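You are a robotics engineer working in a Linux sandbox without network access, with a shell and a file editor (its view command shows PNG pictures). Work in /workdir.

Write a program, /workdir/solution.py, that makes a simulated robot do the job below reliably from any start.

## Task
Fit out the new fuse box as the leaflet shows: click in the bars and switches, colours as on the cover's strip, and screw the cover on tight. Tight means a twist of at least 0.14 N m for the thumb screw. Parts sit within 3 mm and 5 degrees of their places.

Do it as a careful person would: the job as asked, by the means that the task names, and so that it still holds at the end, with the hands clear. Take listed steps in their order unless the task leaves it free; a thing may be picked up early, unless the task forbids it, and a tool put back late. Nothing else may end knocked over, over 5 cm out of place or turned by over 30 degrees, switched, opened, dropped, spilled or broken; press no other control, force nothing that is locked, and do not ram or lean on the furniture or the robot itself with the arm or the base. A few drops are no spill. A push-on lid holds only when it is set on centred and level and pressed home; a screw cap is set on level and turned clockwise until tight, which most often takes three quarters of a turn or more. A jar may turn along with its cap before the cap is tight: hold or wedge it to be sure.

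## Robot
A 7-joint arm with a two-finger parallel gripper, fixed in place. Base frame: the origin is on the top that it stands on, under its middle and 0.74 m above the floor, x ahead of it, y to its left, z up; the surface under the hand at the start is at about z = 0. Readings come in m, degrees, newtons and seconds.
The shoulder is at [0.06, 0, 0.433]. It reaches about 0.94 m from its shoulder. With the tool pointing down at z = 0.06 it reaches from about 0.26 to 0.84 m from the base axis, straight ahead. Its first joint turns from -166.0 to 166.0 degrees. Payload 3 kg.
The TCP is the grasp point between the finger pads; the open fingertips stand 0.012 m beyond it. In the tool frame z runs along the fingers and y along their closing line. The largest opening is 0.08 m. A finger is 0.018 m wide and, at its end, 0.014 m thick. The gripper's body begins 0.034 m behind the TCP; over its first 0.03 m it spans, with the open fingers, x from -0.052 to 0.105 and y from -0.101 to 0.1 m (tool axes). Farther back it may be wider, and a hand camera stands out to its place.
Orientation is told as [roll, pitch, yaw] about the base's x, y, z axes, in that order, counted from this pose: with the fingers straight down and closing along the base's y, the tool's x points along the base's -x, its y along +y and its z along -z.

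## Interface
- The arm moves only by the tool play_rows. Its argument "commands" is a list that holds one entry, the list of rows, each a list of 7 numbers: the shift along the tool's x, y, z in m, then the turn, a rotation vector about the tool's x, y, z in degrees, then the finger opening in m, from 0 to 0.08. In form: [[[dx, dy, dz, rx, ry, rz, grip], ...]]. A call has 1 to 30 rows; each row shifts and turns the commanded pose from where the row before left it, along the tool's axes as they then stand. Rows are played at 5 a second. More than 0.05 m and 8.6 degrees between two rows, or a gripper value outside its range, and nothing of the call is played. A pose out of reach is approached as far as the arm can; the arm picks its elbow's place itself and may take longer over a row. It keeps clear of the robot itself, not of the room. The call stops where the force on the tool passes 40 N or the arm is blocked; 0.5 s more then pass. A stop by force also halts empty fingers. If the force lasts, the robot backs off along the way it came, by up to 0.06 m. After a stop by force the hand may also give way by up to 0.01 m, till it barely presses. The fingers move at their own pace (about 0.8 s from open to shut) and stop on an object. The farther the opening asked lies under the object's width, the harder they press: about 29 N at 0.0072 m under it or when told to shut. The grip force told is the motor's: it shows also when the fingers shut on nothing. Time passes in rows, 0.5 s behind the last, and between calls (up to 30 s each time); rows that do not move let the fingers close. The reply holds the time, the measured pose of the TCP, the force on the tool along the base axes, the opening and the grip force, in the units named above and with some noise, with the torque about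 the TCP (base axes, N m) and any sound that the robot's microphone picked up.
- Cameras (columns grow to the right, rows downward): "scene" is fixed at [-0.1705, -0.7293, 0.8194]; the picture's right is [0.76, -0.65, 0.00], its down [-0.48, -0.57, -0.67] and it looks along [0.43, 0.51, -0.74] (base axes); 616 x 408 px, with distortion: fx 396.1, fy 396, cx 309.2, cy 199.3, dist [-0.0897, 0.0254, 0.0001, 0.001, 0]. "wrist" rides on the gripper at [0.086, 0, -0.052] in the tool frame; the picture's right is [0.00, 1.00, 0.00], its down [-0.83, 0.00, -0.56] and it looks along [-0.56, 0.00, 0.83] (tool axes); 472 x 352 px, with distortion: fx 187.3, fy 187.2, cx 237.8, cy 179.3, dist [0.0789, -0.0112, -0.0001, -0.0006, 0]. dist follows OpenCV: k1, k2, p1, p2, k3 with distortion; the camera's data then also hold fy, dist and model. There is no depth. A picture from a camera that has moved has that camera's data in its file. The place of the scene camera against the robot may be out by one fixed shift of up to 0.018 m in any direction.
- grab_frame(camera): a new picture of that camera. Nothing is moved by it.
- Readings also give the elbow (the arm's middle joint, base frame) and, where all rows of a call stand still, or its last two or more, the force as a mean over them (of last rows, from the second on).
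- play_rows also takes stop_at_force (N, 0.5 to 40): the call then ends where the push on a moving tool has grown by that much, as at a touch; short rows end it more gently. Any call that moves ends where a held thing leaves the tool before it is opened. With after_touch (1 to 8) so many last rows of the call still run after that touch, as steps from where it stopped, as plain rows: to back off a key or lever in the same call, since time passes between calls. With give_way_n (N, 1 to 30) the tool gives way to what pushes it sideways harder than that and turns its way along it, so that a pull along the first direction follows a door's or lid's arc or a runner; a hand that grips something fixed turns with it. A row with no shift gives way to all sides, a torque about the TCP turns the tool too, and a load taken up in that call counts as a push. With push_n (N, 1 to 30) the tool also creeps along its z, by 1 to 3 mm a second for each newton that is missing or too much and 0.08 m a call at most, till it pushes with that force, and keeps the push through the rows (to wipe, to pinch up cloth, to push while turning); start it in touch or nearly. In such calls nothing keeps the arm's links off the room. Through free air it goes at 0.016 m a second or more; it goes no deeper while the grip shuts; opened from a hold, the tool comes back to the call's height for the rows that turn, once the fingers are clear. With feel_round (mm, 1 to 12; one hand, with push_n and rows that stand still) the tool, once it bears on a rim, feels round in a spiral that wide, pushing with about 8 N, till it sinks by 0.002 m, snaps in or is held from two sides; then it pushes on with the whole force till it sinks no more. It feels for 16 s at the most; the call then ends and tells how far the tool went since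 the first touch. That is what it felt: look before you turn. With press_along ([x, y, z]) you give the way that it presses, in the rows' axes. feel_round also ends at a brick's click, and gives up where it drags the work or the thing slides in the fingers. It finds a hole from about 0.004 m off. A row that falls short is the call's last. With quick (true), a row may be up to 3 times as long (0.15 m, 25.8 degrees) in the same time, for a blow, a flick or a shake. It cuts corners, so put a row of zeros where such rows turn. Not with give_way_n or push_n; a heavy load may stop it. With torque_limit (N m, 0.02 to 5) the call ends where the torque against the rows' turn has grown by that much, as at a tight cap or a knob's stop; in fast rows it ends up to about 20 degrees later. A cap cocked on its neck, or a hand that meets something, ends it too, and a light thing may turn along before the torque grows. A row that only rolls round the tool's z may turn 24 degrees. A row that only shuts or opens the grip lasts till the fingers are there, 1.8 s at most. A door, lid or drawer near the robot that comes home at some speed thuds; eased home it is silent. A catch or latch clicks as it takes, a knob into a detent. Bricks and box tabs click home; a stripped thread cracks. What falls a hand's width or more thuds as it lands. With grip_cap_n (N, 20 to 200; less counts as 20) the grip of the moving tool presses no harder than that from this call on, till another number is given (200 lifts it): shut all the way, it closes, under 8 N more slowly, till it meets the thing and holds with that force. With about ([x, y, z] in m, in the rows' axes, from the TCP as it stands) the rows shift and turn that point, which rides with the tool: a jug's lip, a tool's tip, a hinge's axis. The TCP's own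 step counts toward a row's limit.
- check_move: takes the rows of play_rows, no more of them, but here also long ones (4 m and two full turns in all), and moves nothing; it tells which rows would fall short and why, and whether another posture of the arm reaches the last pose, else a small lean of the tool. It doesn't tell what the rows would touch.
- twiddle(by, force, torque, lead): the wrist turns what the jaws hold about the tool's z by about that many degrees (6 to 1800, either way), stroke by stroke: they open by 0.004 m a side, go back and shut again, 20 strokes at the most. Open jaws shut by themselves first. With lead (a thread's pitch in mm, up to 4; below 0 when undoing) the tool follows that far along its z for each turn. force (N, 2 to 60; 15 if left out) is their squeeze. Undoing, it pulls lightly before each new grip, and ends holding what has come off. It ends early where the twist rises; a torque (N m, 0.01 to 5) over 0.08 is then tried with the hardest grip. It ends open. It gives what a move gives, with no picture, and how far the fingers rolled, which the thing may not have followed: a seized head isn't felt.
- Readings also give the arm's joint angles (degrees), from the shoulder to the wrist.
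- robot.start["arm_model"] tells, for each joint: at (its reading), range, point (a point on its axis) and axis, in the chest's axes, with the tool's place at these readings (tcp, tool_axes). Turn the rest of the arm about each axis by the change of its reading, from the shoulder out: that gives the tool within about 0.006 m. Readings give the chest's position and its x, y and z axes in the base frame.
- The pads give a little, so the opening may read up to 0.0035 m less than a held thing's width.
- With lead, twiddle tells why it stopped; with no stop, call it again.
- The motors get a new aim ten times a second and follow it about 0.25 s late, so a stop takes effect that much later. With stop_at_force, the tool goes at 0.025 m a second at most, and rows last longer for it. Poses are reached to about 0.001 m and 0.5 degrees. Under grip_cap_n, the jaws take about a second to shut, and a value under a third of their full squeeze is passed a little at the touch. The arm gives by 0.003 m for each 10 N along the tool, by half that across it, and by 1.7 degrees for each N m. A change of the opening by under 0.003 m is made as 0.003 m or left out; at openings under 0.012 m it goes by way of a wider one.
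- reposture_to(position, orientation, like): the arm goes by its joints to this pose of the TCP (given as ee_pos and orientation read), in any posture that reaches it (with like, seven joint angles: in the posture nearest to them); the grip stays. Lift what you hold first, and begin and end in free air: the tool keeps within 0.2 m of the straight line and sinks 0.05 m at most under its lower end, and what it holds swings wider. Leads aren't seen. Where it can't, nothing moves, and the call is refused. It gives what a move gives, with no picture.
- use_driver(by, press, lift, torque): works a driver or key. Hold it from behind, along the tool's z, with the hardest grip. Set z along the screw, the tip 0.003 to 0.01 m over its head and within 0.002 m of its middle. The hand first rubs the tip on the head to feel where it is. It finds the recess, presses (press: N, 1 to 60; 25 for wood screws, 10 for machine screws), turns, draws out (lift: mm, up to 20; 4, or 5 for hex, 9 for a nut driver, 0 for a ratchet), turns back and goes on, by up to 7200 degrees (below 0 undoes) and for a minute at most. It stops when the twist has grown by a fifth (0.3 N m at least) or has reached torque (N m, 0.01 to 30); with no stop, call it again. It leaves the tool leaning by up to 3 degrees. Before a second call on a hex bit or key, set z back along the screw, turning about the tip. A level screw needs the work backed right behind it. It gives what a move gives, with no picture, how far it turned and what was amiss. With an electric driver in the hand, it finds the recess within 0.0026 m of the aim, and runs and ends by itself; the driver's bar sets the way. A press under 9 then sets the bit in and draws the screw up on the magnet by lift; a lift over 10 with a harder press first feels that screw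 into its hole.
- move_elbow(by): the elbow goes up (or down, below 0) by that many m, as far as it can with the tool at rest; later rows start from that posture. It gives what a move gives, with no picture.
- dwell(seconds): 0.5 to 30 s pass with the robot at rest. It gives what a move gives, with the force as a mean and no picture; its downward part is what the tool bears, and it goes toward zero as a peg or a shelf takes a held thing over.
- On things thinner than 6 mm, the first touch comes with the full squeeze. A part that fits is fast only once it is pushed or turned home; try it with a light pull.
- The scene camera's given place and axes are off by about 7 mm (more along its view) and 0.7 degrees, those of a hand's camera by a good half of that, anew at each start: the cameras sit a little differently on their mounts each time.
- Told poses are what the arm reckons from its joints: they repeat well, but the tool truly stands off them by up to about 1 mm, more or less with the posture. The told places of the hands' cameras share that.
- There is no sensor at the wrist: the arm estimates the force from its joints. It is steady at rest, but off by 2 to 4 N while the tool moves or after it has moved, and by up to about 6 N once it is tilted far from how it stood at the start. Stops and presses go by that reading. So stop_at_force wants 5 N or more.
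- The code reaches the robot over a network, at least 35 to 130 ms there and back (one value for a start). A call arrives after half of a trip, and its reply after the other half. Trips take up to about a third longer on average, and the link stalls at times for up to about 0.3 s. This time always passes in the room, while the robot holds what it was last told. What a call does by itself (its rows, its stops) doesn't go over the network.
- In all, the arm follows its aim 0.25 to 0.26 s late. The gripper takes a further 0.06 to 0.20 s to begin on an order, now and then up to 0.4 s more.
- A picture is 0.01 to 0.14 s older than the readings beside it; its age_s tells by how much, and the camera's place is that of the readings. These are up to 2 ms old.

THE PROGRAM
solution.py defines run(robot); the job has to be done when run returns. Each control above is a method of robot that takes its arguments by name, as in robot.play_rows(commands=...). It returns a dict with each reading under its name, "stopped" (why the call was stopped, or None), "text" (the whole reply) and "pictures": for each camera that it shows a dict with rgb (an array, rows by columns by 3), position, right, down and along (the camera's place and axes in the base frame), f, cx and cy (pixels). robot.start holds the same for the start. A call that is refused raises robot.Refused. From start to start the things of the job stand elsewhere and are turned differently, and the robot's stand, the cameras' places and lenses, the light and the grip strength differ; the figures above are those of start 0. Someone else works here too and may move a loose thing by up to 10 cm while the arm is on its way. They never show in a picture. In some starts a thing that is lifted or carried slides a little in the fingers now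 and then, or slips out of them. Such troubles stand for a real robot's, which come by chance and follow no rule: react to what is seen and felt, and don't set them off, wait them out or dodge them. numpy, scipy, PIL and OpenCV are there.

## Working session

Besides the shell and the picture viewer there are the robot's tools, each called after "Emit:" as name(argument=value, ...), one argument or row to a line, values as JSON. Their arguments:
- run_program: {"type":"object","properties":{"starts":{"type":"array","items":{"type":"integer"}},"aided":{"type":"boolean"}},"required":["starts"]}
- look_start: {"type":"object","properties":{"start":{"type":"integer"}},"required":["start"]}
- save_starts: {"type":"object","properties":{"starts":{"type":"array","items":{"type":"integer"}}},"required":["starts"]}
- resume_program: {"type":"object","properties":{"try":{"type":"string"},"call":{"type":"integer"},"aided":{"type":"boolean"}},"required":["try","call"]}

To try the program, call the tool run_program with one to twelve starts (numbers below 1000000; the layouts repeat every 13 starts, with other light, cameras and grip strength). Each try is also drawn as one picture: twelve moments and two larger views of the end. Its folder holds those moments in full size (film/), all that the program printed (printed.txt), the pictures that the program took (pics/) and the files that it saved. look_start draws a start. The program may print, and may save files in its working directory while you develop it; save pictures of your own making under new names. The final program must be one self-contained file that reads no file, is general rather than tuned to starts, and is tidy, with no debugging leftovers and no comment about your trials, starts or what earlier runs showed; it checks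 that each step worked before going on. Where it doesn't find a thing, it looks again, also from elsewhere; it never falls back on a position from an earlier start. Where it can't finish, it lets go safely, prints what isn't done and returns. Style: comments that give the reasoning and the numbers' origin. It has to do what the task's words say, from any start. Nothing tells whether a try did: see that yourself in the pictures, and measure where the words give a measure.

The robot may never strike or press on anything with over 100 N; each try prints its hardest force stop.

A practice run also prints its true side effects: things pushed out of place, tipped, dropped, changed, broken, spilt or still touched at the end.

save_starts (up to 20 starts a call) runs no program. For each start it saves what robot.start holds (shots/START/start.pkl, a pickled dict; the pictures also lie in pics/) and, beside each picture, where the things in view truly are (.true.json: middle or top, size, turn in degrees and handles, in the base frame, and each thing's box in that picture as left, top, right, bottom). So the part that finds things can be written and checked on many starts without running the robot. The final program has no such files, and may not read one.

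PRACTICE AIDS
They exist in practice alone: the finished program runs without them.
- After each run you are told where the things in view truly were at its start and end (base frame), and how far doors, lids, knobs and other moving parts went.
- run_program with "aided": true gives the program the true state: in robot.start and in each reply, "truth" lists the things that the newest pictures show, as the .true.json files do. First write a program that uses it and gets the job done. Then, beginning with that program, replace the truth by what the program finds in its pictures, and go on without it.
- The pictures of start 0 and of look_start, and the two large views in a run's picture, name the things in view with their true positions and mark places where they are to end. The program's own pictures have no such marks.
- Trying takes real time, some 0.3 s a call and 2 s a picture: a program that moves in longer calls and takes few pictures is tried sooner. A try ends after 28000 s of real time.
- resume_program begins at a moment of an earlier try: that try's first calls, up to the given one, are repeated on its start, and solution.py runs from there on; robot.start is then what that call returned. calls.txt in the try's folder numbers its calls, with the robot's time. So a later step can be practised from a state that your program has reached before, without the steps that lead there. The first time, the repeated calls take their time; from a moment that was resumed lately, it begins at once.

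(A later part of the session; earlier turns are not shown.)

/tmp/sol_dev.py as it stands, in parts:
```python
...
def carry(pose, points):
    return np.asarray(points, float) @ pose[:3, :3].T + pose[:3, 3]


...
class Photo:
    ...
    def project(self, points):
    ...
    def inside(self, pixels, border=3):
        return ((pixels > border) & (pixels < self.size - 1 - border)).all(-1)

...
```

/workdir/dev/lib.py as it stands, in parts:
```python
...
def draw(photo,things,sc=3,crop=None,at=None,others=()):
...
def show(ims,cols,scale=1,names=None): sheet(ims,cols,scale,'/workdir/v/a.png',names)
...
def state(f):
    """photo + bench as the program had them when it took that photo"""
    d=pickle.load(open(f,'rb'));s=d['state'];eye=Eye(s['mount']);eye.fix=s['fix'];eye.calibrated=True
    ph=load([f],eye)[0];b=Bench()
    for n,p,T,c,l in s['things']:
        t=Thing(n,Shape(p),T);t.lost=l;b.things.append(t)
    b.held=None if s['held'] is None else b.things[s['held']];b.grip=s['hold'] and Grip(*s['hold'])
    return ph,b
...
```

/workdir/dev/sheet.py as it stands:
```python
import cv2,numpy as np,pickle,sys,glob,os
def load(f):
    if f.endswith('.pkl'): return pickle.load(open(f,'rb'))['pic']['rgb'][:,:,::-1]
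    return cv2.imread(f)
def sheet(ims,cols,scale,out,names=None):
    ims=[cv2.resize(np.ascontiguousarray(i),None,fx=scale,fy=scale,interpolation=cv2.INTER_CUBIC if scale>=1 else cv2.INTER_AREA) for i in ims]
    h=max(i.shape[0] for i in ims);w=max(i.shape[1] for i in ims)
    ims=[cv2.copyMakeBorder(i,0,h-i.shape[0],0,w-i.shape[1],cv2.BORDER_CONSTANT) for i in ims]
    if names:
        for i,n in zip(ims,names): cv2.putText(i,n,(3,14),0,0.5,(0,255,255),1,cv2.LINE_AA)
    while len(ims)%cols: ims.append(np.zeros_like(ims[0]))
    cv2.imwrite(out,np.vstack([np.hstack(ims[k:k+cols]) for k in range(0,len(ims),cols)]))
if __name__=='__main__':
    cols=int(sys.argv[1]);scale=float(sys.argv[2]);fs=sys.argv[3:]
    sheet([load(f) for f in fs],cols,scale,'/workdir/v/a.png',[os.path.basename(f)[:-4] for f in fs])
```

```bash
cd /workdir; for s in 26 27 28 30 32 33 34 35 36 37; do echo "== $s"; dev/lg 025_start$s 210 | grep -B2 'passed its limit' | grep -v '^--' | grep -v 'refresh' | sed 's/(the readings are.*//; s/the force on the tool passed its limit/LIM/' | tail -12 ; done; echo; for s in 26 29 30 32 33 34 35 36; do echo "== $s";  dev/lg 025_start$s 150 | grep "saf': 30\|merit"; done
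```

```text
== 26
 169 > {'saf': 9} [192.6 460.8 28.5] F [1.8, 1.0, 0.4] w 55.4 
 170 grip [-129.7 11.5 28.4 0.1 -0.1 90.1] w 41.0 q [75.3, 42.5, -0.6, 132.3, 4.0, 5.1, 61.3]
 171 > {'saf': 30} [183.3 519 28.3] F [0.2, 0.7, 1.0] w 41.0 STOP LIM at 40 N 
 244 > {'saf': 9} [370.3 96.1 46.7] F [1.7, 1.0, 0.3] w 17.0 
 245 grip [-119.6 83.8 46.7 0.1 0 180 ] w 2.9 q [6.8, 36.9, 19.0, 155.0, 47.6, -15.2, -113.3]
 246 > {'saf': 30} [371.9 99.5 45.5] F [4.9, 6.9, 0.7] w 3.0 STOP LIM at 43 N 
 274 > {'saf': 9} [370.7 99.7 46.5] F [2.3, 1.5, 0.9] w 17.0 
 275 grip [-120 83.2 46.6 -0.1 0.2 -179.9] w 2.9 q [12.9, 35.2, 9.7, 157.8, 23.8, -13.8, -91.4]
 276 > {'saf': 30} [376.8 107.8 46.1] F [2.3, 3.8, 0.4] w 2.9 STOP LIM at 66 N 
== 27
 218 > {'saf': 9} [321.7 49.6 46 ] F [0.3, 0.5, 1.2] w 16.9 
 219 grip [-121 83.8 46.1 0.2 0 -179.9] w 2.9 q [37.6, 43.5, -32.3, 162.1, -48.0, -29.5, -32.1]
 220 > {'saf': 30} [324.1 52.1 45.6] F [2.4, -0.2, 5.0] w 3.1 STOP LIM at 40 N 
 267 > {'saf': 9} [332.7 64.3 45.8] F [-0.6, 0.4, 2.5] w 16.9 
 268 grip [-119.1 83.5 45.9 0.3 -0.2 -180 ] w 2.9 q [5.4, 36.4, 11.5, 164.2, 19.6, -21.0, -92.4]
 269 > {'saf': 30} [333.5 66.8 46 ] F [0.4, 1.2, 2.5] w 2.9 STOP LIM at 40 N 
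 297 > {'saf': 9} [343.7 78.5 46.6] F [-0.4, -0.2, 1.7] w 16.9 
 298 grip [-119.9 83.9 46.5 0 0 -179.9] w 2.9 q [0.8, 37.8, 21.2, 160.4, 38.9, -20.6, -107.8]
 299 > {'saf': 30} [347.3 84.9 45.2] F [2.4, 2.3, -3.5] w 2.9 STOP LIM at 50 N 
 312 > {'saf': 9} [346.7 84.8 45.8] F [0.8, -0.1, 0.8] w 16.9 
 313 grip [-120.7 83.6 45.9 0.2 -0.2 -180 ] w 2.9 q [38.5, 36.4, -5.7, 145.5, 115.7, 3.7, -170.4]
 314 > {'saf': 30} [358.9 99.6 45.9] F [1.5, 4.2, 1.5] w 2.9 STOP LIM at 40 N 
== 28
 318 push_home [10,18,26]
 319 > {'push_n': 10} [559.7 232.7 91.5] F [-1.9, -0.7, 7.8] w 44.8 
 320 > {'push_n': 18} [559.8 233.1 88.2] F [1.2, 0.0, 0.3] w 44.8 STOP LIM at 40 N 
== 30
 121 > {'saf': 9} [366.7 47.3 45.9] F [-1.2, 0.0, 0.1] w 17.1 
 122 grip [-120.1 83.8 45.8 -0.1 0.2 -179.9] w 3.0 q [15.9, 35.9, -12.1, 159.8, -25.7, -16.7, -50.5]
 123 > {'saf': 30} [438.3 185.1 42.3] F [-0.5, 1.3, 16.0] w 3.0 STOP LIM at 48 N 
 151 > {'saf': 9} [435.6 169.3 46.7] F [0.0, 0.8, -0.2] w 17.5 
 152 grip [-119.7 83.5 46.6 -0.2 0 180 ] w 3.0 q [19.2, 36.4, -0.6, 144.1, -28.3, -0.5, -34.7]
 153 > {'saf': 30} [437.4 172.5 46.3] F [0.3, -1.4, -1.7] w 3.0 STOP LIM at 46 N 
== 32
 124 > {'saf': 9} [284.7 -305.3 69.6] F [1.1, -0.4, 0.8] w 29.7 
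 125 grip [132.6 0.1 69.7 0.1 -0.1 89.7] w 15.9 q [-61.8, 31.0, -1.3, 149.7, -45.4, -1.0, -15.2]
 126 > {'saf': 30} [284.1 -321.5 67 ] F [0.6, -2.4, -0.1] w 15.9 STOP LIM at 40 N 
 373 > {'push_n': 10} [285.2 -266.8 92.8] F [-0.2, 0.3, 7.2] w 44.6 
 374 > {'push_n': 18} [285.1 -266.8 91.5] F [-0.2, 1.9, 16.7] w 44.6 
 375 > {'push_n': 26} [285.4 -266.9 89.1] F [-0.9, 0.3, 2.7] w 44.6 STOP LIM at 40 N 
== 33
 121 > {'saf': 9} [313.8 97.3 45.3] F [1.4, -1.3, -1.7] w 18.0 
 122 grip [-120 83.5 45.3 0.5 -0.1 -180 ] w 2.8 q [33.1, 37.6, -15.8, 164.8, -24.3, -23.1, -56.7]
 123 > {'saf': 30} [347.6 211 42.2] F [3.9, 1.6, -0.1] w 3.2 STOP LIM at 49 N 
 153 > {'saf': 9} [310.2 -61 69 ] F [1.0, -0.9, 0.2] w 29.6 
 154 grip [133.2 0 69.1 0 -0.2 0 ] w 16.0 q [-34.0, 34.3, 27.2, 167.8, 39.6, -24.2, 32.1]
 155 > {'saf': 30} [379 -96.3 66.3] F [-0.3, -0.8, -1.0] w 15.6 STOP LIM at 40 N 
 195 > {'saf': 9} [362.1 269.3 38.4] F [-1.0, -0.7, -0.2] w 16.8 
 196 grip [-89.9 83.7 38.5 0.2 0 -180 ] w 3.2 q [58.3, 39.1, -5.0, 139.6, 63.2, 3.5, -114.5]
 197 > {'saf': 30} [363.6 273.2 37.7] F [1.1, 2.9, 0.0] w 3.2 STOP LIM at 40 N 
 460 push_home [10,18,26]
 461 > {'push_n': 10} [327.2 159.9 92.8] F [-3.8, 1.3, 8.7] w 44.8 
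 462 > {'push_n': 18} [327.3 159.8 89.3] F [-1.7, 0.1, 1.1] w 44.8 STOP LIM at 40 N 
== 34
 180 > {'saf': 9} [343.5 93.9 38.6] F [-0.8, -0.9, 2.8] w 17.0 
 181 grip [-89.3 83.9 38.5 0.3 0 -179.9] w 2.9 q [0.2, 41.4, 25.6, 157.0, 48.7, -22.6, -122.4]
 182 > {'saf': 30} [370.3 130.6 36.1] F [-2.3, -0.4, 1.0] w 2.9 STOP LIM at 40 N 
 195 > {'saf': 9} [367.6 160.2 46.5] F [-1.5, 0.1, 0.0] w 17.0 
 196 grip [-119.4 83.4 46.7 0 -0.1 -179.9] w 2.9 q [24.0, 35.8, 12.2, 152.1, 44.6, -10.1, -106.8]
 197 > {'saf': 30} [372.2 174 46 ] F [1.7, 5.9, 0.6] w 2.9 STOP LIM at 59 N 
 210 > {'saf': 9} [371.2 172.6 46 ] F [-1.2, 0.9, 1.2] w 17.0 
 211 grip [-119.8 83.2 46.5 0 -0.1 -179.9] w 2.9 q [28.3, 36.2, 11.2, 148.9, 55.7, -7.8, -114.9]
 212 > {'saf': 30} [373.4 176.3 46.4] F [-0.9, -1.2, 1.6] w 2.9 STOP LIM at 40 N 
 225 > {'saf': 9} [376.2 146.6 37.8] F [-0.4, 0.6, 2.0] w 17.0 
 226 grip [-89.9 83.3 37.9 -0.1 0 -179.9] w 2.9 q [18.4, 39.6, 17.8, 145.7, 70.8, -11.9, -134.9]
 227 > {'saf': 30} [414.6 195.1 35.4] F [2.2, 3.4, -1.6] w 2.9 STOP LIM at 49 N 
== 35
 132 > {'saf': 9} [247.1 75.8 68.7] F [-0.7, 0.9, -1.5] w 29.3 
 133 grip [-132.9 -0.4 68.8 -15.9 15.7 89.1] w 16.0 q [28.5, 25.3, 2.9, 166.5, 49.5, 9.7, -24.3]
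 134 > {'saf': 30} [234.9 203.3 66.9] F [-2.1, 3.7, -0.8] w 16.0 STOP LIM at 40 N 
 146 > {'saf': 9} [322.2 168.9 38.3] F [-1.2, 1.3, 0.7] w 16.9 
 147 grip [-89.4 83.6 38.3 0.2 -0.1 -179.9] w 2.9 q [25.2, 37.6, 12.7, 158.4, 27.4, -17.0, -87.0]
 148 > {'saf': 30} [324.8 173.8 36.7] F [2.1, 3.1, -5.8] w 2.9 STOP LIM at 40 N 
 149 > {} [325.3 173.7 35.2] F [-2.6, 1.7, 1.0] w 2.9 STOP LIM at 71 N 
== 36
 195 > {'saf': 9} [368.7 83.1 46.1] F [-0.6, -0.1, 0.9] w 17.0 
 196 grip [-119.8 83.2 46.3 -0.2 0.2 179.8] w 2.9 q [14.9, 34.6, 0.3, 159.6, 0.6, -14.1, -70.4]
 197 > {'saf': 30} [371.6 92.1 45.5] F [2.9, 2.4, 1.1] w 2.9 STOP LIM at 47 N 
 210 > {'saf': 9} [371.7 91.2 46.9] F [1.4, -1.1, 0.7] w 17.0 
 211 grip [-119.7 83.8 46.9 0 0 179.9] w 2.9 q [16.2, 34.5, 0.3, 159.1, 0.8, -13.6, -69.6]
 212 > {'saf': 30} [375.5 103.6 46.3] F [-1.3, 6.3, -0.1] w 3.0 STOP LIM at 40 N 
 252 > {'saf': 9} [292.7 120.6 69.2] F [0.7, 0.2, 1.7] w 30.0 
 253 grip [-132.8 -0.8 69.3 0.1 -0.1 89.8] w 15.9 q [42.3, 32.1, -20.3, 168.6, -29.8, -21.8, 57.1]
 254 > {'saf': 30} [295.6 171.5 66.8] F [3.7, -3.3, 4.0] w 15.9 STOP LIM at 40 N 
 266 > {'saf': 9} [377.4 153.4 46 ] F [0.9, -0.1, 1.2] w 17.0 
 267 grip [-119.8 83.6 46.1 -0.3 -0.2 179.9] w 2.9 q [26.7, 34.8, -1.7, 154.9, -4.4, -9.6, -56.7]
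 268 > {'saf': 30} [398.1 181.6 42.4] F [4.6, 4.6, 2.7] w 3.0 STOP LIM at 48 N 
== 37
 173 > {'push_n': 10} [426 257.9 93.8] F [-1.6, -0.7, 7.9] w 44.8 
 174 > {'push_n': 18} [426.3 258.1 92 ] F [-4.3, -3.7, 15.8] w 44.8 
 175 > {'push_n': 26} [426.1 257.6 88.9] F [0.7, 1.9, -3.2] w 44.8 STOP LIM at 46 N 
 197 > {'push_n': 10} [390.2 254.6 93.1] F [-0.2, -0.5, 8.1] w 44.8 
 198 > {'push_n': 18} [390.4 254.8 91.4] F [-2.2, -2.4, 16.8] w 44.8 
 199 > {'push_n': 26} [390.5 254.8 88.8] F [1.1, 2.7, -1.2] w 44.8 STOP LIM at 42 N 

== 26
 171 > {'saf': 30} [183.3 519 28.3] F [0.2, 0.7, 1.0] w 41.0 STOP the force on the tool passed its limit at 40 N (the readings are from after the stop
 232 > {'saf': 30} [287.1 110.3 66.6] F [2.2, 0.4, -3.3] w 16.0 STOP touch
 246 > {'saf': 30} [371.9 99.5 45.5] F [4.9, 6.9, 0.7] w 3.0 STOP the force on the tool passed its limit at 43 N (the readings are from after the stop
 252 merit -56 box@[285.2 -19.6 0 0 0 -91.2]
 262 > {'saf': 30} [158.6 534 27.2] F [2.9, 0.7, 0.8] w 41.2 
 276 > {'saf': 30} [376.8 107.8 46.1] F [2.3, 3.8, 0.4] w 2.9 STOP the force on the tool passed its limit at 66 N (the readings are from after the sto
 282 merit -51 box@[291.3 -12.9 0 0 0 -91.3]
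 291 > {'saf': 30} [455.3 161.9 42.8] F [-1.9, -1.0, -0.9] w 3.7 
 299 merit 13 box@[360.9 39.8 0 0 0 -94.7]
 300 merit 13 box@[360.9 39.8 0 0 0 -94.7]
== 29
 122 > {'saf': 30} [290.2 443.4 29 ] F [2.3, -1.0, -1.9] w 61.3 
 191 > {'saf': 30} [344.4 -29.2 36.8] F [3.0, 2.1, -1.6] w 2.9 STOP touch
 234 > {'saf': 30} [423.3 221.7 44.2] F [-0.7, -6.2, -3.1] w 2.9 
 240 merit 10 box@[350.3 80.3 0 0 0 -85.3]
 241 merit 10 box@[350.3 80.3 0 0 0 -85.3]
== 30
 77 > {'saf': 30} [126.5 566.1 29 ] F [-1.3, 0.6, 1.2] w 41.0 
 123 > {'saf': 30} [438.3 185.1 42.3] F [-0.5, 1.3, 16.0] w 3.0 STOP the force on the tool passed its limit at 48 N (the readings are from after the s
 129 merit -4 box@[335.6 62.3 0 0 0 -98.4]
 153 > {'saf': 30} [437.4 172.5 46.3] F [0.3, -1.4, -1.7] w 3.0 STOP the force on the tool passed its limit at 46 N (the readings are from after the s
 159 merit -2 box@[337.5 65 0 0 0 -98.2]
 168 > {'saf': 30} [461.9 207.3 43.1] F [-2.7, -4.0, -4.8] w 3.0 
 174 merit 25 box@[361.2 94.7 0 0 0 -98.3]
 175 merit 25 box@[361.2 94.7 0 0 0 -98.3]
== 32
 126 > {'saf': 30} [284.1 -321.5 67 ] F [0.6, -2.4, -0.1] w 15.9 STOP the force on the tool passed its limit at 40 N (the readings are from after the 
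 132 merit -2 box@[287.5 -188.1 0 0 0 -92.2]
 141 > {'saf': 30} [283.7 -330.8 67.5] F [5.2, -3.5, -3.7] w 15.9 STOP touch
 147 merit 1 box@[287.3 -197.4 0 0 0 -92.5]
 156 > {'saf': 30} [278.4 -410.3 67.3] F [1.1, 3.0, -3.4] w 15.9 
 162 merit 25 box@[284.9 -277.3 0 0 0 -93.1]
 163 merit 25 box@[284.9 -277.3 0 0 0 -93.1]
 508 > {'saf': 30} [392.5 210 29.1] F [0.4, 0.2, 0.1] w 61.3 
== 33
 59 > {'saf': 30} [-11.3 454.8 51.3] F [-0.2, -2.5, 3.6] w 12.0 
 88 > {'saf': 30} [314.4 99.1 44.5] F [-0.3, 6.0, -1.7] w 2.8 STOP touch
 96 merit -75 box@[252.9 -35.5 0 0 0 -80.5]
 123 > {'saf': 30} [347.6 211 42.2] F [3.9, 1.6, -0.1] w 3.2 STOP the force on the tool passed its limit at 49 N (the readings are from after the stop
 129 merit -45 box@[287.8 70.6 0 0 0 -80.1]
 155 > {'saf': 30} [379 -96.3 66.3] F [-0.3, -0.8, -1.0] w 15.6 STOP the force on the tool passed its limit at 40 N (the readings are from after the s
 161 merit -15 box@[330.7 34.4 0 0 0 -69.1]
 170 > {'saf': 30} [-23.2 415.1 47.5] F [-0.2, -1.0, -1.1] w 12.0 
 184 > {'saf': 30} [264.9 310.8 70.4] F [-0.8, -1.8, -0.4] w 0.0 STOP the held thing left the tool; the commanded pose is now the measured one 
 197 > {'saf': 30} [363.6 273.2 37.7] F [1.1, 2.9, 0.0] w 3.2 STOP the force on the tool passed its limit at 40 N (the readings are from after the sto
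 203 merit 8 box@[308.2 163.4 0 0 0 -74.4]
 212 > {'saf': 30} [405.5 190.7 36.2] F [-4.9, -1.4, -3.6] w 3.2 
 220 merit 24 box@[325.7 168 0 0 0 -74.1]
 221 merit 24 box@[325.7 168 0 0 0 -74.1]
== 34
 91 > {'saf': 30} [13.9 449.9 49.3] F [0.0, -2.8, -1.0] w 11.8 
 150 > {'saf': 30} [323.2 85.9 46.3] F [-1.5, -2.5, -0.8] w 2.9 STOP the force on the tool passed its limit at 40 N (the readings are from after the s
 156 merit -75 box@[252.8 -42.8 0 0 0 -84.7]
 165 > {'saf': 30} [340.2 130.8 45.6] F [0.4, 6.4, 1.3] w 2.9 STOP touch
 173 merit -67 box@[270.7 -3.8 0 0 0 -84 ]
 182 > {'saf': 30} [370.3 130.6 36.1] F [-2.3, -0.4, 1.0] w 2.9 STOP the force on the tool passed its limit at 40 N (the readings are from after the s
 188 merit -44 box@[298.9 31.7 0 0 0 -83.5]
 197 > {'saf': 30} [372.2 174 46 ] F [1.7, 5.9, 0.6] w 2.9 STOP the force on the tool passed its limit at 59 N (the readings are from after the stop);
 203 merit -38 box@[303.5 43.5 0 0 0 -83.2]
 212 > {'saf': 30} [373.4 176.3 46.4] F [-0.9, -1.2, 1.6] w 2.9 STOP the force on the tool passed its limit at 40 N (the readings are from after the s
 218 merit -37 box@[304.5 46.7 0 0 0 -83.2]
 227 > {'saf': 30} [414.6 195.1 35.4] F [2.2, 3.4, -1.6] w 2.9 STOP the force on the tool passed its limit at 49 N (the readings are from after the st
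 233 merit 8 box@[343.4 92.6 0 0 0 -83.7]
 242 > {'saf': 30} [443.1 103.4 36.6] F [-3.6, 0.3, -4.0] w 2.9 
 248 merit 24 box@[361.6 94 0 0 0 -83.5]
 249 merit 24 box@[361.6 94 0 0 0 -83.5]
== 35
 75 > {'saf': 30} [-23.1 430.4 47.2] F [-0.7, 0.5, -0.3] w 11.8 
 134 > {'saf': 30} [234.9 203.3 66.9] F [-2.1, 3.7, -0.8] w 16.0 STOP the force on the tool passed its limit at 40 N (the readings are from after the 
 148 > {'saf': 30} [324.8 173.8 36.7] F [2.1, 3.1, -5.8] w 2.9 STOP the force on the tool passed its limit at 40 N (the readings are from after the st
 154 merit -70 box@[250.5 77.4 0 0 0 -84.2]
 163 > {'saf': 30} [389.5 308.4 42.8] F [-3.6, -3.5, -1.4] w 2.9 
 171 merit 23 box@[317.4 171.2 0 0 0 -85 ]
 172 merit 23 box@[317.4 171.2 0 0 0 -85 ]
== 36
 121 > {'saf': 30} [87.8 568.7 28.2] F [0.1, 1.1, -1.4] w 40.9 
 182 > {'saf': 30} [369.9 85 43.8] F [6.0, -2.5, 7.9] w 3.0 STOP touch
 188 merit -62 box@[275.9 -29.3 0 0 0 -95 ]
 197 > {'saf': 30} [371.6 92.1 45.5] F [2.9, 2.4, 1.1] w 2.9 STOP the force on the tool passed its limit at 47 N (the readings are from after the stop
 203 merit -61 box@[278.6 -21.9 0 0 0 -94.6]
 212 > {'saf': 30} [375.5 103.6 46.3] F [-1.3, 6.3, -0.1] w 3.0 STOP the force on the tool passed its limit at 40 N (the readings are from after the s
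 218 merit -57 box@[284 -11.8 0 0 0 -94 ]
 240 > {'saf': 30} [5 554.6 28.9] F [-0.2, 0.6, 1.9] w 40.9 
 254 > {'saf': 30} [295.6 171.5 66.8] F [3.7, -3.3, 4.0] w 15.9 STOP the force on the tool passed its limit at 40 N (the readings are from after the s
 268 > {'saf': 30} [398.1 181.6 42.4] F [4.6, 4.6, 2.7] w 3.0 STOP the force on the tool passed its limit at 48 N (the readings are from after the sto
 274 merit -30 box@[306.8 62.6 0 0 0 -93.8]
 283 > {'saf': 30} [437.3 231.6 42.4] F [-3.8, -3.3, -2.2] w 2.9 
 289 merit 18 box@[345.7 108.5 0 0 0 -93.9]
 290 merit 18 box@[345.7 108.5 0 0 0 -93.9]
```

```bash
cd /workdir; dev/lg 025_start37 190 | awk '$1>=160 && $1<=205' | grep -v 'refresh.*True.*moved \[[-0-9. ]* \(-\?17[5-9]\|-\?180\)'; dev/lq 025_start37 170 | awk '$1>=205' | cut -c1-170 | grep -v 'grip \[' | head -120
```

```text
 161 > {'saf': 9} [587.1 138.7 58.5] F [-0.6, 2.4, -0.6] w 61.2 
 162 grip [-2.2 0.2 58.5 -0.1 0.1 0 ] w 44.8 q [31.1, 43.6, -12.9, 120.7, 28.5, 18.6, 11.1]
 162 bring [90 0 30.5 0 0 0 ] -2 23
 166 hold [(0.93, 176), (0.94, 176), (0.34, 185), (0.92, 177), (0.95, 177), (0.35, 159), (0.93, 176)] [-2.4 0.1 58.5 -0.1 0.1 0 ]
 166 refresh box True [(0.87, 433)] moved [-0.5 -0.3 0 0 0 0.2]
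 168 > {'saf': 9} [423.4 257.9 111.6] F [-1.2, 2.8, -1.2] w 44.8 
 169 hold [(0.95, 147), (0.95, 149), (0.38, 166), (0.94, 149), (0.95, 146), (0.24, 135), (0.96, 147)] [-2.3 0.1 58.5 -0.1 0.1 0.1]
 169 refresh box True [(0.87, 462)] moved [0.2 -0.3 0 0 0 0 ]
 170 > {'saf': 9} [423.3 257.3 98 ] F [0.4, 0.6, -1.7] w 44.8 
 172 > {'saf': 9} [425.8 257.8 95.9] F [-0.7, 0.9, -0.2] w 44.8 
 172 push_home [10,18,26]
 173 > {'push_n': 10} [426 257.9 93.8] F [-1.6, -0.7, 7.9] w 44.8 
 174 > {'push_n': 18} [426.3 258.1 92 ] F [-4.3, -3.7, 15.8] w 44.8 
 175 > {'push_n': 26} [426.1 257.6 88.9] F [0.7, 1.9, -3.2] w 44.8 STOP the force on the tool passed its limit at 46 N (the readings are from after the stop); the c HEARD snap 
 176 > {'push_n': 2} [426.1 257.7 88.9] F [0.5, -0.1, 1.5] w 44.8 
 176 clicked [90.6 -0.1 30.3 -0.1 -0.1 0 ]
 178 === step 7 clock 312.7 cpu 135
 179 fit_switch [purple,2,54.00]
 179 grasp wide switch@[597.5 273.3 0 0 0 11.7] 
 183 refresh box True [(0.97, 103)] moved [-0.2 1.1 0 0 0 0.1]
 185 > {'saf': 9} [595.1 272.3 57.9] F [-0.4, 1.3, 1.2] w 60.9 
 186 grip [-2.3 0.1 57.9 0 -0.1 0.1] w 44.8 q [36.4, 47.7, -8.2, 109.8, 15.4, 23.4, 4.6]
 186 bring [54 0 30.5 0 0 0 ] -2 23
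 190 hold [(0.88, 176), (0.85, 180), (0.34, 188), (0.85, 182), (0.93, 178), (0.47, 160), (0.85, 179)] [-2.3 0 57.9 0 -0.1 0.2]
 190 refresh box True [(0.87, 450)] moved [0 -0.9 0 0 0 -0.1]
 192 > {'saf': 9} [387.8 254.9 111.3] F [-0.5, 1.6, 0.2] w 44.8 
 193 hold [(0.88, 165), (0.89, 168), (0.36, 181), (0.87, 168), (0.9, 167), (0.45, 150), (0.87, 165)] [-2.2 0.1 57.9 0 -0.1 0.3]
 193 refresh box True [(0.84, 484)] moved [0 -0.1 0 0 0 -0.1]
 194 > {'saf': 9} [387.7 254.5 97.3] F [0.2, 1.2, -1.6] w 44.8 
 196 > {'saf': 9} [389.6 254.6 96 ] F [0.3, -0.2, -1.1] w 44.8 
 196 push_home [10,18,26]
 197 > {'push_n': 10} [390.2 254.6 93.1] F [-0.2, -0.5, 8.1] w 44.8 
 198 > {'push_n': 18} [390.4 254.8 91.4] F [-2.2, -2.4, 16.8] w 44.8 
 199 > {'push_n': 26} [390.5 254.8 88.8] F [1.1, 2.7, -1.2] w 44.8 STOP the force on the tool passed its limit at 42 N (the readings are from after the stop); the c HEARD snap 
 200 > {'push_n': 2} [390.5 254.8 88.9] F [1.4, 1.9, -1.3] w 44.8 
 200 clicked [55 -0.1 30.9 -0.2 -0.1 -0.1]
 202 === step 8 clock 344.1 cpu 137
 203 fit_switch [black,1,27.00]
 203 grasp breaker@[648.1 442.2 0 0 0 17.2] 
 223 clicked [27 -0.4 30.8 0 0 0.3]
 225 === step 9 clock 375.1 cpu 139
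 246 clicked [9.2 -0.1 30.6 0 0 0.1]
 248 === step 10 clock 406.4 cpu 141
 249 set_aside breaker@[794.4 330 0 0 0 -0.8] [329.2 249.2 30.6 0 0 4.9] []
 257 put_down breaker@[644.4 390 0 0 0 -25.1]
 263 > {'saf': 9} [645.1 390.1 60.5] F [-2.1, 2.0, 2.4] w 44.4 STOP touch
 286 clicked [-9.2 -0.3 30.6 0 0 0.1]
 288 === step 11 clock 465.5 cpu 145
 310 clicked [-26.1 -0.4 30.6 0 -0.1 -0.1]
 312 === step 12 clock 501.9 cpu 147
 333 clicked [-45.6 -0.1 33.5 -0.2 0.2 0.1]
 335 === step 13 clock 534.3 cpu 150
 336 set_aside breaker@[838.5 335.4 0 0 0 13.3] [275.5 244.7 30.6 0 0 5 ] []
 343 put_down breaker@[688.5 335.4 0 0 0 5 ]
 346 > {} [735 291.6 171.6] F [0.3, 1.7, 0.9] w 11.9 STOP the held thing left the tool HEARD thud 
 346 TROUBLE the breaker is not in the fingers
 347 find_again breaker@[739.4 293 108.8 0.1 -0.6 13.6]
 351 set_aside breaker@[779.7 354 8.8 3 -90 3 ] [275.5 244.7 30.6 0 0 5 ] []
 351 set_aside breaker@[698.5 209 0 0 0 0 ] [338.3 250.2 30.7 0 0 5 ] [fingers@[715.4 349.8 17.3 -164.9 -5.4 -68.3],palm@[715.4 349.8 17.3 -164.9 -5.4 -68.3]]
 358 put_down breaker@[698.5 179 0 0 0 95 ]
 366 set_aside breaker@[722.8 443.1 0 0 0 -25.4] [338.3 250.2 30.7 0 0 5 ] [fingers@[715.4 349.8 17.3 -164.9 -5.4 -68.3],palm@[715.4 349.8 17.3 -164.9 -5.4 -68.3]]
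 373 put_down breaker@[752.8 143.1 0 0 0 -55 ]
 381 set_aside breaker@[779.9 354.5 8.8 3 -90 3 ] [275.5 244.7 30.6 0 0 5 ] []
 388 put_down breaker@[685.3 352.2 0 0 0 -55 ]
 388 untwist
 390 > repostu {'position': [0.4303791605036145, 0.19803857569836678, 0.4], 'orientation': [-0.0184385868020775, 44.86932033244574, -176.44885049025655], 'like': [28.1330
 399 untwist
 401 > repostu {'position': [0.42804451833403573, 0.20234434146836827, 0.4], 'orientation': [-0.28962490527131396, -45.21371976053515, 125.47281735316548], 'like': [28.80
 421 clicked [-64 -0.2 31 0 0.1 0.3]
 423 === step 14 clock 688.7 cpu 165
 445 clicked [-80.1 0 30.7 -0.1 -0.2 -0.1]
 447 === step 15 clock 727.5 cpu 170
 456 untwist
 458 CHECK would fall short: row 16, 17, 18, 19, 20, 21, 22, 23 (row 16: the arm would meet the robot's body; short by 0.014 m and 13.0 degrees; another posture of the ar
 458 untwist
 460 CHECK would fall short: row 16, 17, 18, 19, 20, 21, 22, 23 (row 16: the arm would meet the robot's body; short by 0.014 m and 13.0 degrees; another posture of the ar
 460 TROUBLE the breaker does not get to its place
 461 put_down breaker@[464.4 114.9 0 0 0 95.2]
 461 untwist
 470 untwist
 472 > repostu {'position': [0.46459300953144134, 0.11271422553649137, 0.4], 'orientation': [0.2171032649677556, 0.009104384608059336, -84.99869587966882], 'like': [15.56
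 482 > {} [359.9 294.5 164.1] F [-1.3, 1.7, -1.1] w 44.8 HEARD pop 
 486 > {'saf': 9} [236.9 240.9 154.4] F [-1.1, 2.0, 1.9] w 44.4 STOP touch
 492 > {'saf': 9} [236.2 240.9 154.1] F [-2.1, 3.0, 3.2] w 44.4 STOP touch
 498 > {'saf': 9} [235.8 241.3 154.1] F [-1.4, 2.3, -2.2] w 44.4 STOP touch
 504 > {'saf': 9} [236.4 240.9 153.7] F [-1.4, 1.3, 3.7] w 44.4 STOP touch
 504 TROUBLE the breaker does not get to its place
 505 put_down breaker@[148.2 391.4 0 0 0 49.8]
 505 untwist
 507 > repostu {'position': [0.30816224852583285, 0.33884435720047457, 0.4], 'orientation': [0.3751635419158811, -0.14959117605937733, -174.8248364580841], 'like': [53.78
 519 refresh breaker False [(0.22, 221), (0.24, 208)] moved [0 0 0 0 0 0.]
 519 TROUBLE the breaker is not as it seemed
 520 find_again breaker@[148.2 391.4 0 0 0 49.8]
 524 set_aside breaker@[174.7 418.1 8.8 41.4 -82.9 41.4] [239.8 240.6 30.6 0 0 4.9] []
 531 put_down breaker@[89.2 387.4 41 66.9 72.9 72.9]
 537 > {'saf': 9} [110 396.9 81.9] F [-2.6, 2.3, 0.7] w 43.7 STOP touch
 540 set_aside breaker@[89.2 387.4 41 66.9 72.9 72.9] [240.1 241.4 30.6 0 0 5 ] []
 547 put_down breaker@[123.8 390.4 0 0 0 65 ]
 553 > {'saf': 9} [114.8 395.2 51.3] F [-2.0, 1.8, 2.7] w 17.5 STOP touch
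 556 untwist
 558 > repostu {'position': [0.1172952748809386, 0.4160736130498036, 0.4], 'orientation': [-0.4000000000000006, 44.899999999999956, 154.7], 'like': [82.15941531045921, -1
 578 clicked [-99 -0.1 30 0.2 0.1 0 ]
 580 === step 16 clock 961.1 cpu 201
 581 fit_cover
 581 shift_cover cover@[-19.4 281.2 0 0 0 -7.7] [338.8 250 45.1 -0.1 0 5 ] [] [stand@[0 0 0 0 0 0.],box@[338.8 250 0.1 -0.1 0 5 ],leaflet@[344.3 527.4 0 60 -2.7 -4.7]] []
 589 > {'saf': 30} [-245.5 465.6 27.9] F [-1.5, 1.6, 0.3] w 41.3 
 591 find_again cover@[-119.9 436.6 -1.5 0 0.5 -7.6]
 596 fit_cover
 597 CHECK would fall short: row 18 (row 18: the arm would meet the robot's body; short by 0.046 m and 0.0 degrees; another posture of the arm reaches the last pose)
 598 CHECK would fall short: row 18 (row 18: the arm would meet the robot's body; short by 0.046 m and 0.0 degrees; another posture of the arm reaches the last pose)
 599 CHECK would fall short: row 18 (row 18: the arm would meet the robot's body; short by 0.046 m and 0.0 degrees; another posture of the arm reaches the last pose)
 600 CHECK would fall short: row 18 (row 18: the arm would meet the robot's body; short by 0.046 m and 0.0 degrees; another posture of the arm reaches the last pose)
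 600 shift_cover cover@[-119.2 436.7 0 0 0 -7.6] [338.8 250 45.1 -0.1 0 5 ] [] [stand@[0 0 0 0 0 0.],box@[338.8 250 0.1 -0.1 0 5 ],leaflet@[344.3 527.4 0 60 -2.7 -4.7]] [
 608 > {'saf': 30} [-108.2 510.1 28.6] F [-3.0, 1.4, 1.3] w 61.2 
 610 find_again cover@[-116.1 456.3 -0.4 -0.1 0 -7.6]
 615 fit_cover
 625 > {} [-122.1 411.1 157.5] F [-1.3, 3.5, -0.2] w 0.0 STOP the held thing left the tool; the commanded pose is now the measured one 
 625 TROUBLE the cover is not in the fingers
 626 find_again cover@[-116 456.5 109.2 0 0 -7.8]
 630 fit_cover
 650 > {'saf': 9} [342 204.6 110.5] F [-2.7, 1.9, -0.8] w 11.9 STOP touch
 652 > {'saf': 9} [341.7 205.4 110.6] F [-1.9, 3.1, 0.0] w 11.9 STOP touch
 654 > {'saf': 9} [342.1 204.2 108.5] F [0.0, 1.0, -1.5] w 11.9 STOP touch
 660 > {'saf': 9} [343.3 204.9 107 ] F [-2.7, 1.0, -2.6] w 11.9 STOP touch
 662 > {'saf': 9} [341 204.8 106.2] F [-0.2, 3.1, -2.6] w 11.9 STOP touch
 662 TROUBLE the cover does not go down
 663 put_down cover@[397.3 40.3 0 0 0 4.6]
 671 fit_cover
 678 untwist
 680 > repostu {'position': [0.47993933104147657, -0.007138504355753844, 0.4], 'orientation': [0.045386531428714245, 0.04263118587475169, 4.689041128672916], 'like': [-0.
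 692 > {'saf': 9} [344.1 205.1 112.9] F [-2.0, 1.9, -3.4] w 11.5 STOP touch
 698 > {'saf': 9} [343.9 205.5 112.3] F [-1.2, 2.4, -2.1] w 11.5 STOP touch
 704 > {'saf': 9} [343.9 204.6 108.9] F [-1.7, -0.1, -1.8] w 11.9 STOP touch
 710 > {'saf': 9} [344.6 205.2 109.7] F [-1.1, 1.7, -1.3] w 11.9 STOP touch
 715 > {'saf': 9} [343.3 204.8 107.6] F [-1.6, 2.3, -1.9] w 11.9 STOP touch
 715 TROUBLE the cover does not go down
 716 put_down cover@[399.5 40 0 0 0 5.1]
 724 fit_cover
 741 > {'saf': 9} [343.4 204.4 106.2] F [-1.9, 1.5, -2.2] w 11.9 STOP touch
 747 > {'saf': 9} [344.1 205.9 112.4] F [-1.7, -1.2, -3.0] w 11.9 STOP touch
 753 > {'saf': 9} [343.1 204.1 106.1] F [-0.7, -0.1, -2.3] w 11.9 STOP touch
 757 > {'saf': 9} [344.1 205.2 106.5] F [-2.8, 2.8, -3.9] w 11.9 STOP touch
 763 > {'saf': 9} [343 205 104.8] F [-3.5, 2.3, -0.5] w 11.9 STOP touch
 763 TROUBLE the cover does not go down
 764 put_down cover@[398.7 40.3 0 0 0 5.3]
 772 fit_cover
 788 > {'saf': 9} [344.7 205.4 110.3] F [-1.0, 1.7, -2.5] w 11.9 STOP touch
 794 > {'saf': 9} [345 205.6 109.8] F [-2.0, 1.7, -2.1] w 11.9 STOP touch
 800 > {'saf': 9} [345.1 204.3 104.9] F [-1.8, 1.7, -1.6] w 11.9 STOP touch
 803 > {'saf': 9} [345.5 205.4 106.4] F [-0.9, 3.3, -2.0] w 11.9 STOP touch
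 805 > {'saf': 9} [344.4 204.7 105.2] F [-2.4, 2.9, -0.8] w 11.9 STOP touch
 805 TROUBLE the cover does not go down
 806 put_down cover@[401.4 40.7 0 0 0 4.7]
 814 fit_cover
 824 > {} [418.7 -6.2 157.1] F [-1.1, 0.7, 1.6] w 0.0 STOP the held thing left the tool; the commanded pose is now the measured one 
 824 TROUBLE the cover is not in the fingers
 825 END photos 110 cpu 275 clock 1332.2
```

View /workdir/runs/025_start37/film.png

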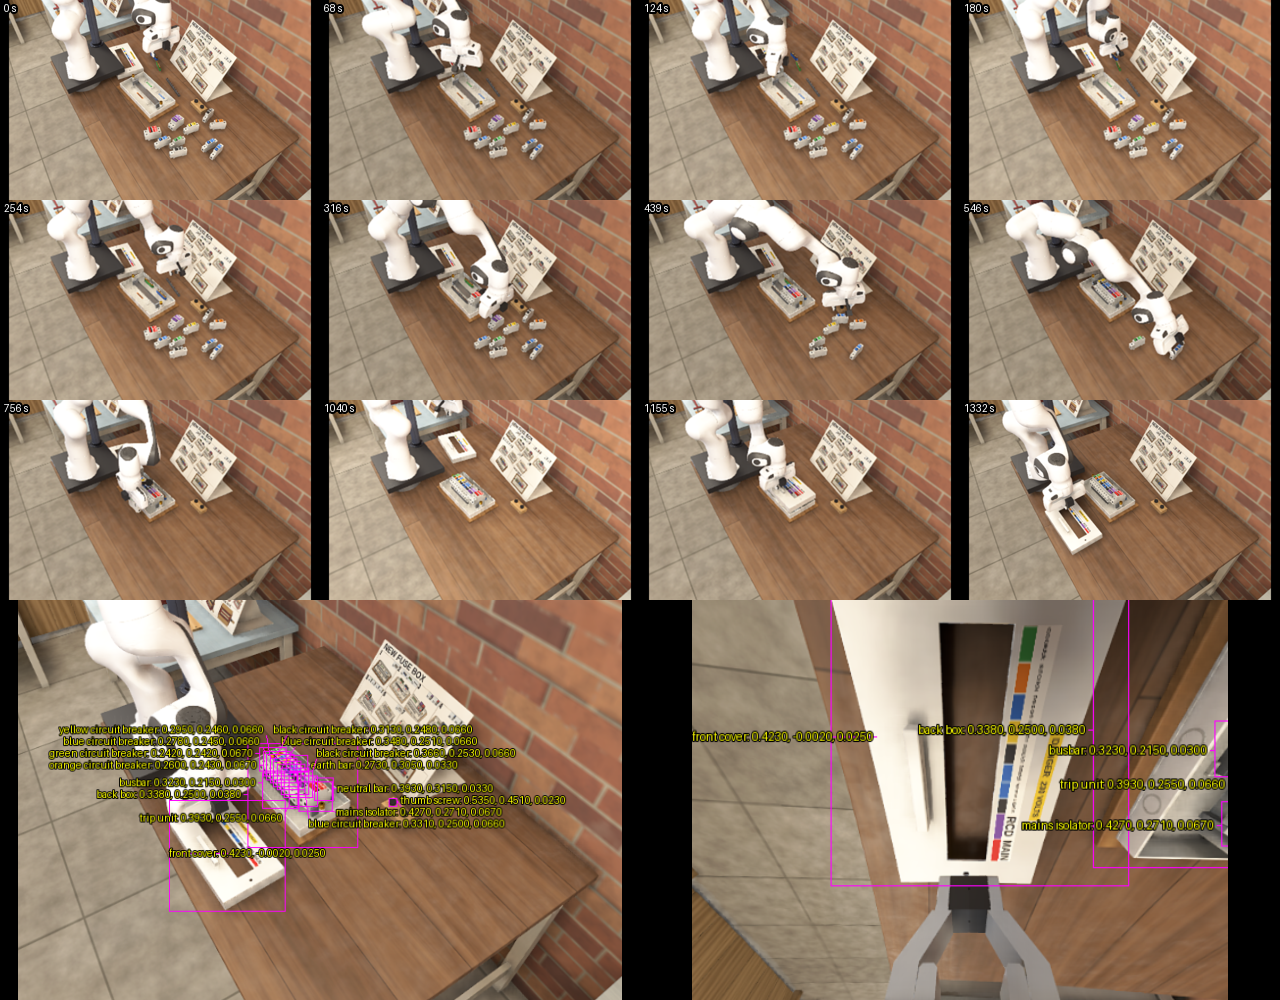

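```bash
cd /workdir; dev/lg 025_start37 230 | awk '$1>=447 && $1<=492'; for s in 26 27 28 29 30 32 33 34 35 36 37; do echo "$s: grips $(grep -c ' grip ' runs/025_start$s/log.txt) lost $(grep -c 'not in the fingers' runs/025_start$s/log.txt) pop $(grep -c 'pop' runs/025_start$s/log.txt) trouble $(grep -c TROUBLE runs/025_start$s/log.txt) noclick $(grep -c 'NO CLICK' runs/025_start$s/log.txt) $(tail -1 runs/025_start$s/log.txt)"; done; grep -h TROUBLE runs/025_*/log.txt | sed 's/.*TROUBLE//' | sort | uniq -c | sort -rn
```

```text
 447 === step 15 clock 727.5 cpu 170
 448 fit_switch [green,1,-99.00]
 448 grasp breaker@[703 178.7 0 0 0 94.4] 
 455 > {'saf': 9} [702.9 176.3 57.3] F [-0.6, 2.1, 1.0] w 60.5 
 456 grip [-2.3 0.4 57.6 -0.2 0.3 179.7] w 44.4 q [55.5, 71.8, -47.9, 88.8, 65.4, 50.8, 67.7]
 456 bring [-99 0 30.5 0 0 0 ] -2 23
 456 untwist
 458 CHECK would fall short: row 16, 17, 18, 19, 20, 21, 22, 23 (row 16: the arm would meet the robot's body; short by 0.014 m and 13.0 degrees; another posture of the arm reaches the last pose)
 458 untwist
 460 CHECK would fall short: row 16, 17, 18, 19, 20, 21, 22, 23 (row 16: the arm would meet the robot's body; short by 0.014 m and 13.0 degrees; another posture of the arm reaches the last pose)
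 460 TROUBLE the breaker does not get to its place
 461 put_down breaker@[464.4 114.9 0 0 0 95.2]
 461 untwist
 466 hold [(0.54, 182), (0.54, 181), (0.24, 196), (0.45, 181), (0.51, 181), (0.42, 185), (0.55, 182)] [-2.1 -0.3 57.7 -0.2 0.2 179.8]
 468 > {'saf': 9} [465.5 112.9 57.4] F [-0.3, 2.9, 4.9] w 44.4 
 470 fit_switch [green,1,-99.00]
 470 grasp breaker@[464.4 114.9 0 0 0 95.2] 
 470 untwist
 472 > repostu {'position': [0.46459300953144134, 0.11271422553649137, 0.4], 'orientation': [0.2171032649677556, 0.009104384608059336, -84.99869587966882], 'like': [15.567129032559162, -10, 0, 145, 0, 45, 100.56584216126456]} [464
 476 refresh box True [(1.0, 106)] moved [0.1 -0.1 0 0 0 -0.1]
 478 > {'saf': 9} [466.1 113.5 57.8] F [0.0, 1.9, 2.2] w 60.5 
 479 grip [-2 -0.4 57.6 0 0.6 180 ] w 44.4 q [16.1, 34.4, -0.1, 145.2, 1.4, 0.1, 99.2]
 479 bring [-99 0 30.5 0 0 0 ] -2 23
 482 > {} [359.9 294.5 164.1] F [-1.3, 1.7, -1.1] w 44.8 HEARD pop 
 484 hold [(0.4, 108), (0.36, 108), (0.33, 123), (0.42, 110), (0.24, 129), (0.37, 113)] [-2 -0.4 57.6 0 0.6 180 ]
 484 refresh box True [(0.77, 763), (0.51, 780), (0.52, 750), (0.57, 836), (0.55, 698)] moved [0.3 0.2 0 0 0 0.1]
 486 > {'saf': 9} [236.9 240.9 154.4] F [-1.1, 2.0, 1.9] w 44.4 STOP touch
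 490 hold [(0.38, 110), (0.38, 109), (0.31, 122), (0.39, 114), (0.19, 132), (0.31, 123)] [-2 -0.4 57.6 0 0.6 180 ]
 490 refresh box True [(0.74, 768), (0.52, 775), (0.51, 747), (0.56, 834), (0.57, 700)] moved [-0.1 -0.2 0 0 0 0 ]
 492 > {'saf': 9} [236.2 240.9 154.1] F [-2.1, 3.0, 3.2] w 44.4 STOP touch
26: grips 26 lost 0 pop 0 trouble 1 noclick 4  876  END photos 128 cpu 254 clock 1767.4
27: grips 12 lost 0 pop 0 trouble 0 noclick 0  323  END photos 59 cpu 181 clock 620.0
28: grips 24 lost 0 pop 0 trouble 2 noclick 1  706  END photos 87 cpu 213 clock 1424.2
29: grips 16 lost 1 pop 0 trouble 12 noclick 0  395  END photos 63 cpu 172 clock 716.7
30: grips 24 lost 0 pop 0 trouble 2 noclick 0  684  END photos 88 cpu 218 clock 1488.4
32: grips 21 lost 0 pop 0 trouble 8 noclick 0  547  END photos 80 cpu 222 clock 970.2
33: grips 33 lost 2 pop 0 trouble 3 noclick 0 1030  END photos 100 cpu 232 clock 1851.4
34: grips 29 lost 0 pop 0 trouble 1 noclick 0  775  END photos 102 cpu 251 clock 1607.6
35: grips 23 lost 0 pop 1 trouble 4 noclick 5  764  END photos 100 cpu 255 clock 1632.4
36: grips 29 lost 1 pop 0 trouble 4 noclick 0  820  END photos 109 cpu 241 clock 1685.2
37: grips 30 lost 3 pop 1 trouble 10 noclick 0  825  END photos 110 cpu 275 clock 1332.2
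      8  there is no way to move the thumb screw to a free spot
      8  the earth bar does not get to its place
      6  the arm was stopped on its way
      4  the cover is not in the fingers
      4  the cover does not go down
      4  the breaker does not get to its place
      2  the wide switch is not as it seemed
      2  the cover is not as it seemed
      2  the breaker is not as it seemed
      1  there is no way to move the breaker to a free spot
      1  the neutral bar is not in the fingers
      1  the fingers met something on the way down to the earth bar
      1  the fingers met something on the way down to the cover
      1  the fingers met something on the way down to the busbar
      1  the earth bar does not click in
      1  the breaker is not in the fingers
      1  the box is not in the fingers
```

```bash
cd /workdir/dev; cat > ov.py <<'EOF'
"""ov.py RUN call call ... : overlays of the program's belief on its photos"""
from lib import *
run=glob.glob(f'/workdir/runs/{sys.argv[1]}*')[0];ims=[];nm=[]
for c in sys.argv[2:]:
    raw=c.endswith('r');c=int(c.rstrip('r'))
    f=min(glob.glob(run+'/p0*.pkl')+glob.glob(run+'/p1*.pkl'),key=lambda f:abs(int(f[-8:-4])-c));ph,b=state(f)
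    th=[t for t in b.things if not t.lost and t.name!='leaflet' and ph.inside(ph.project(carry(t.pose,t.shape.points[::20]))).any()]
    ims.append(draw(ph,[] if raw else th,sc=2 if len(sys.argv)<5 else 1.4));nm.append(f[-8:-4])
show(ims,2,1,nm)
EOF
OMP_NUM_THREADS=1 python ov.py 025_start37 466r 476r 484r 484
```

```text
(no output)
```

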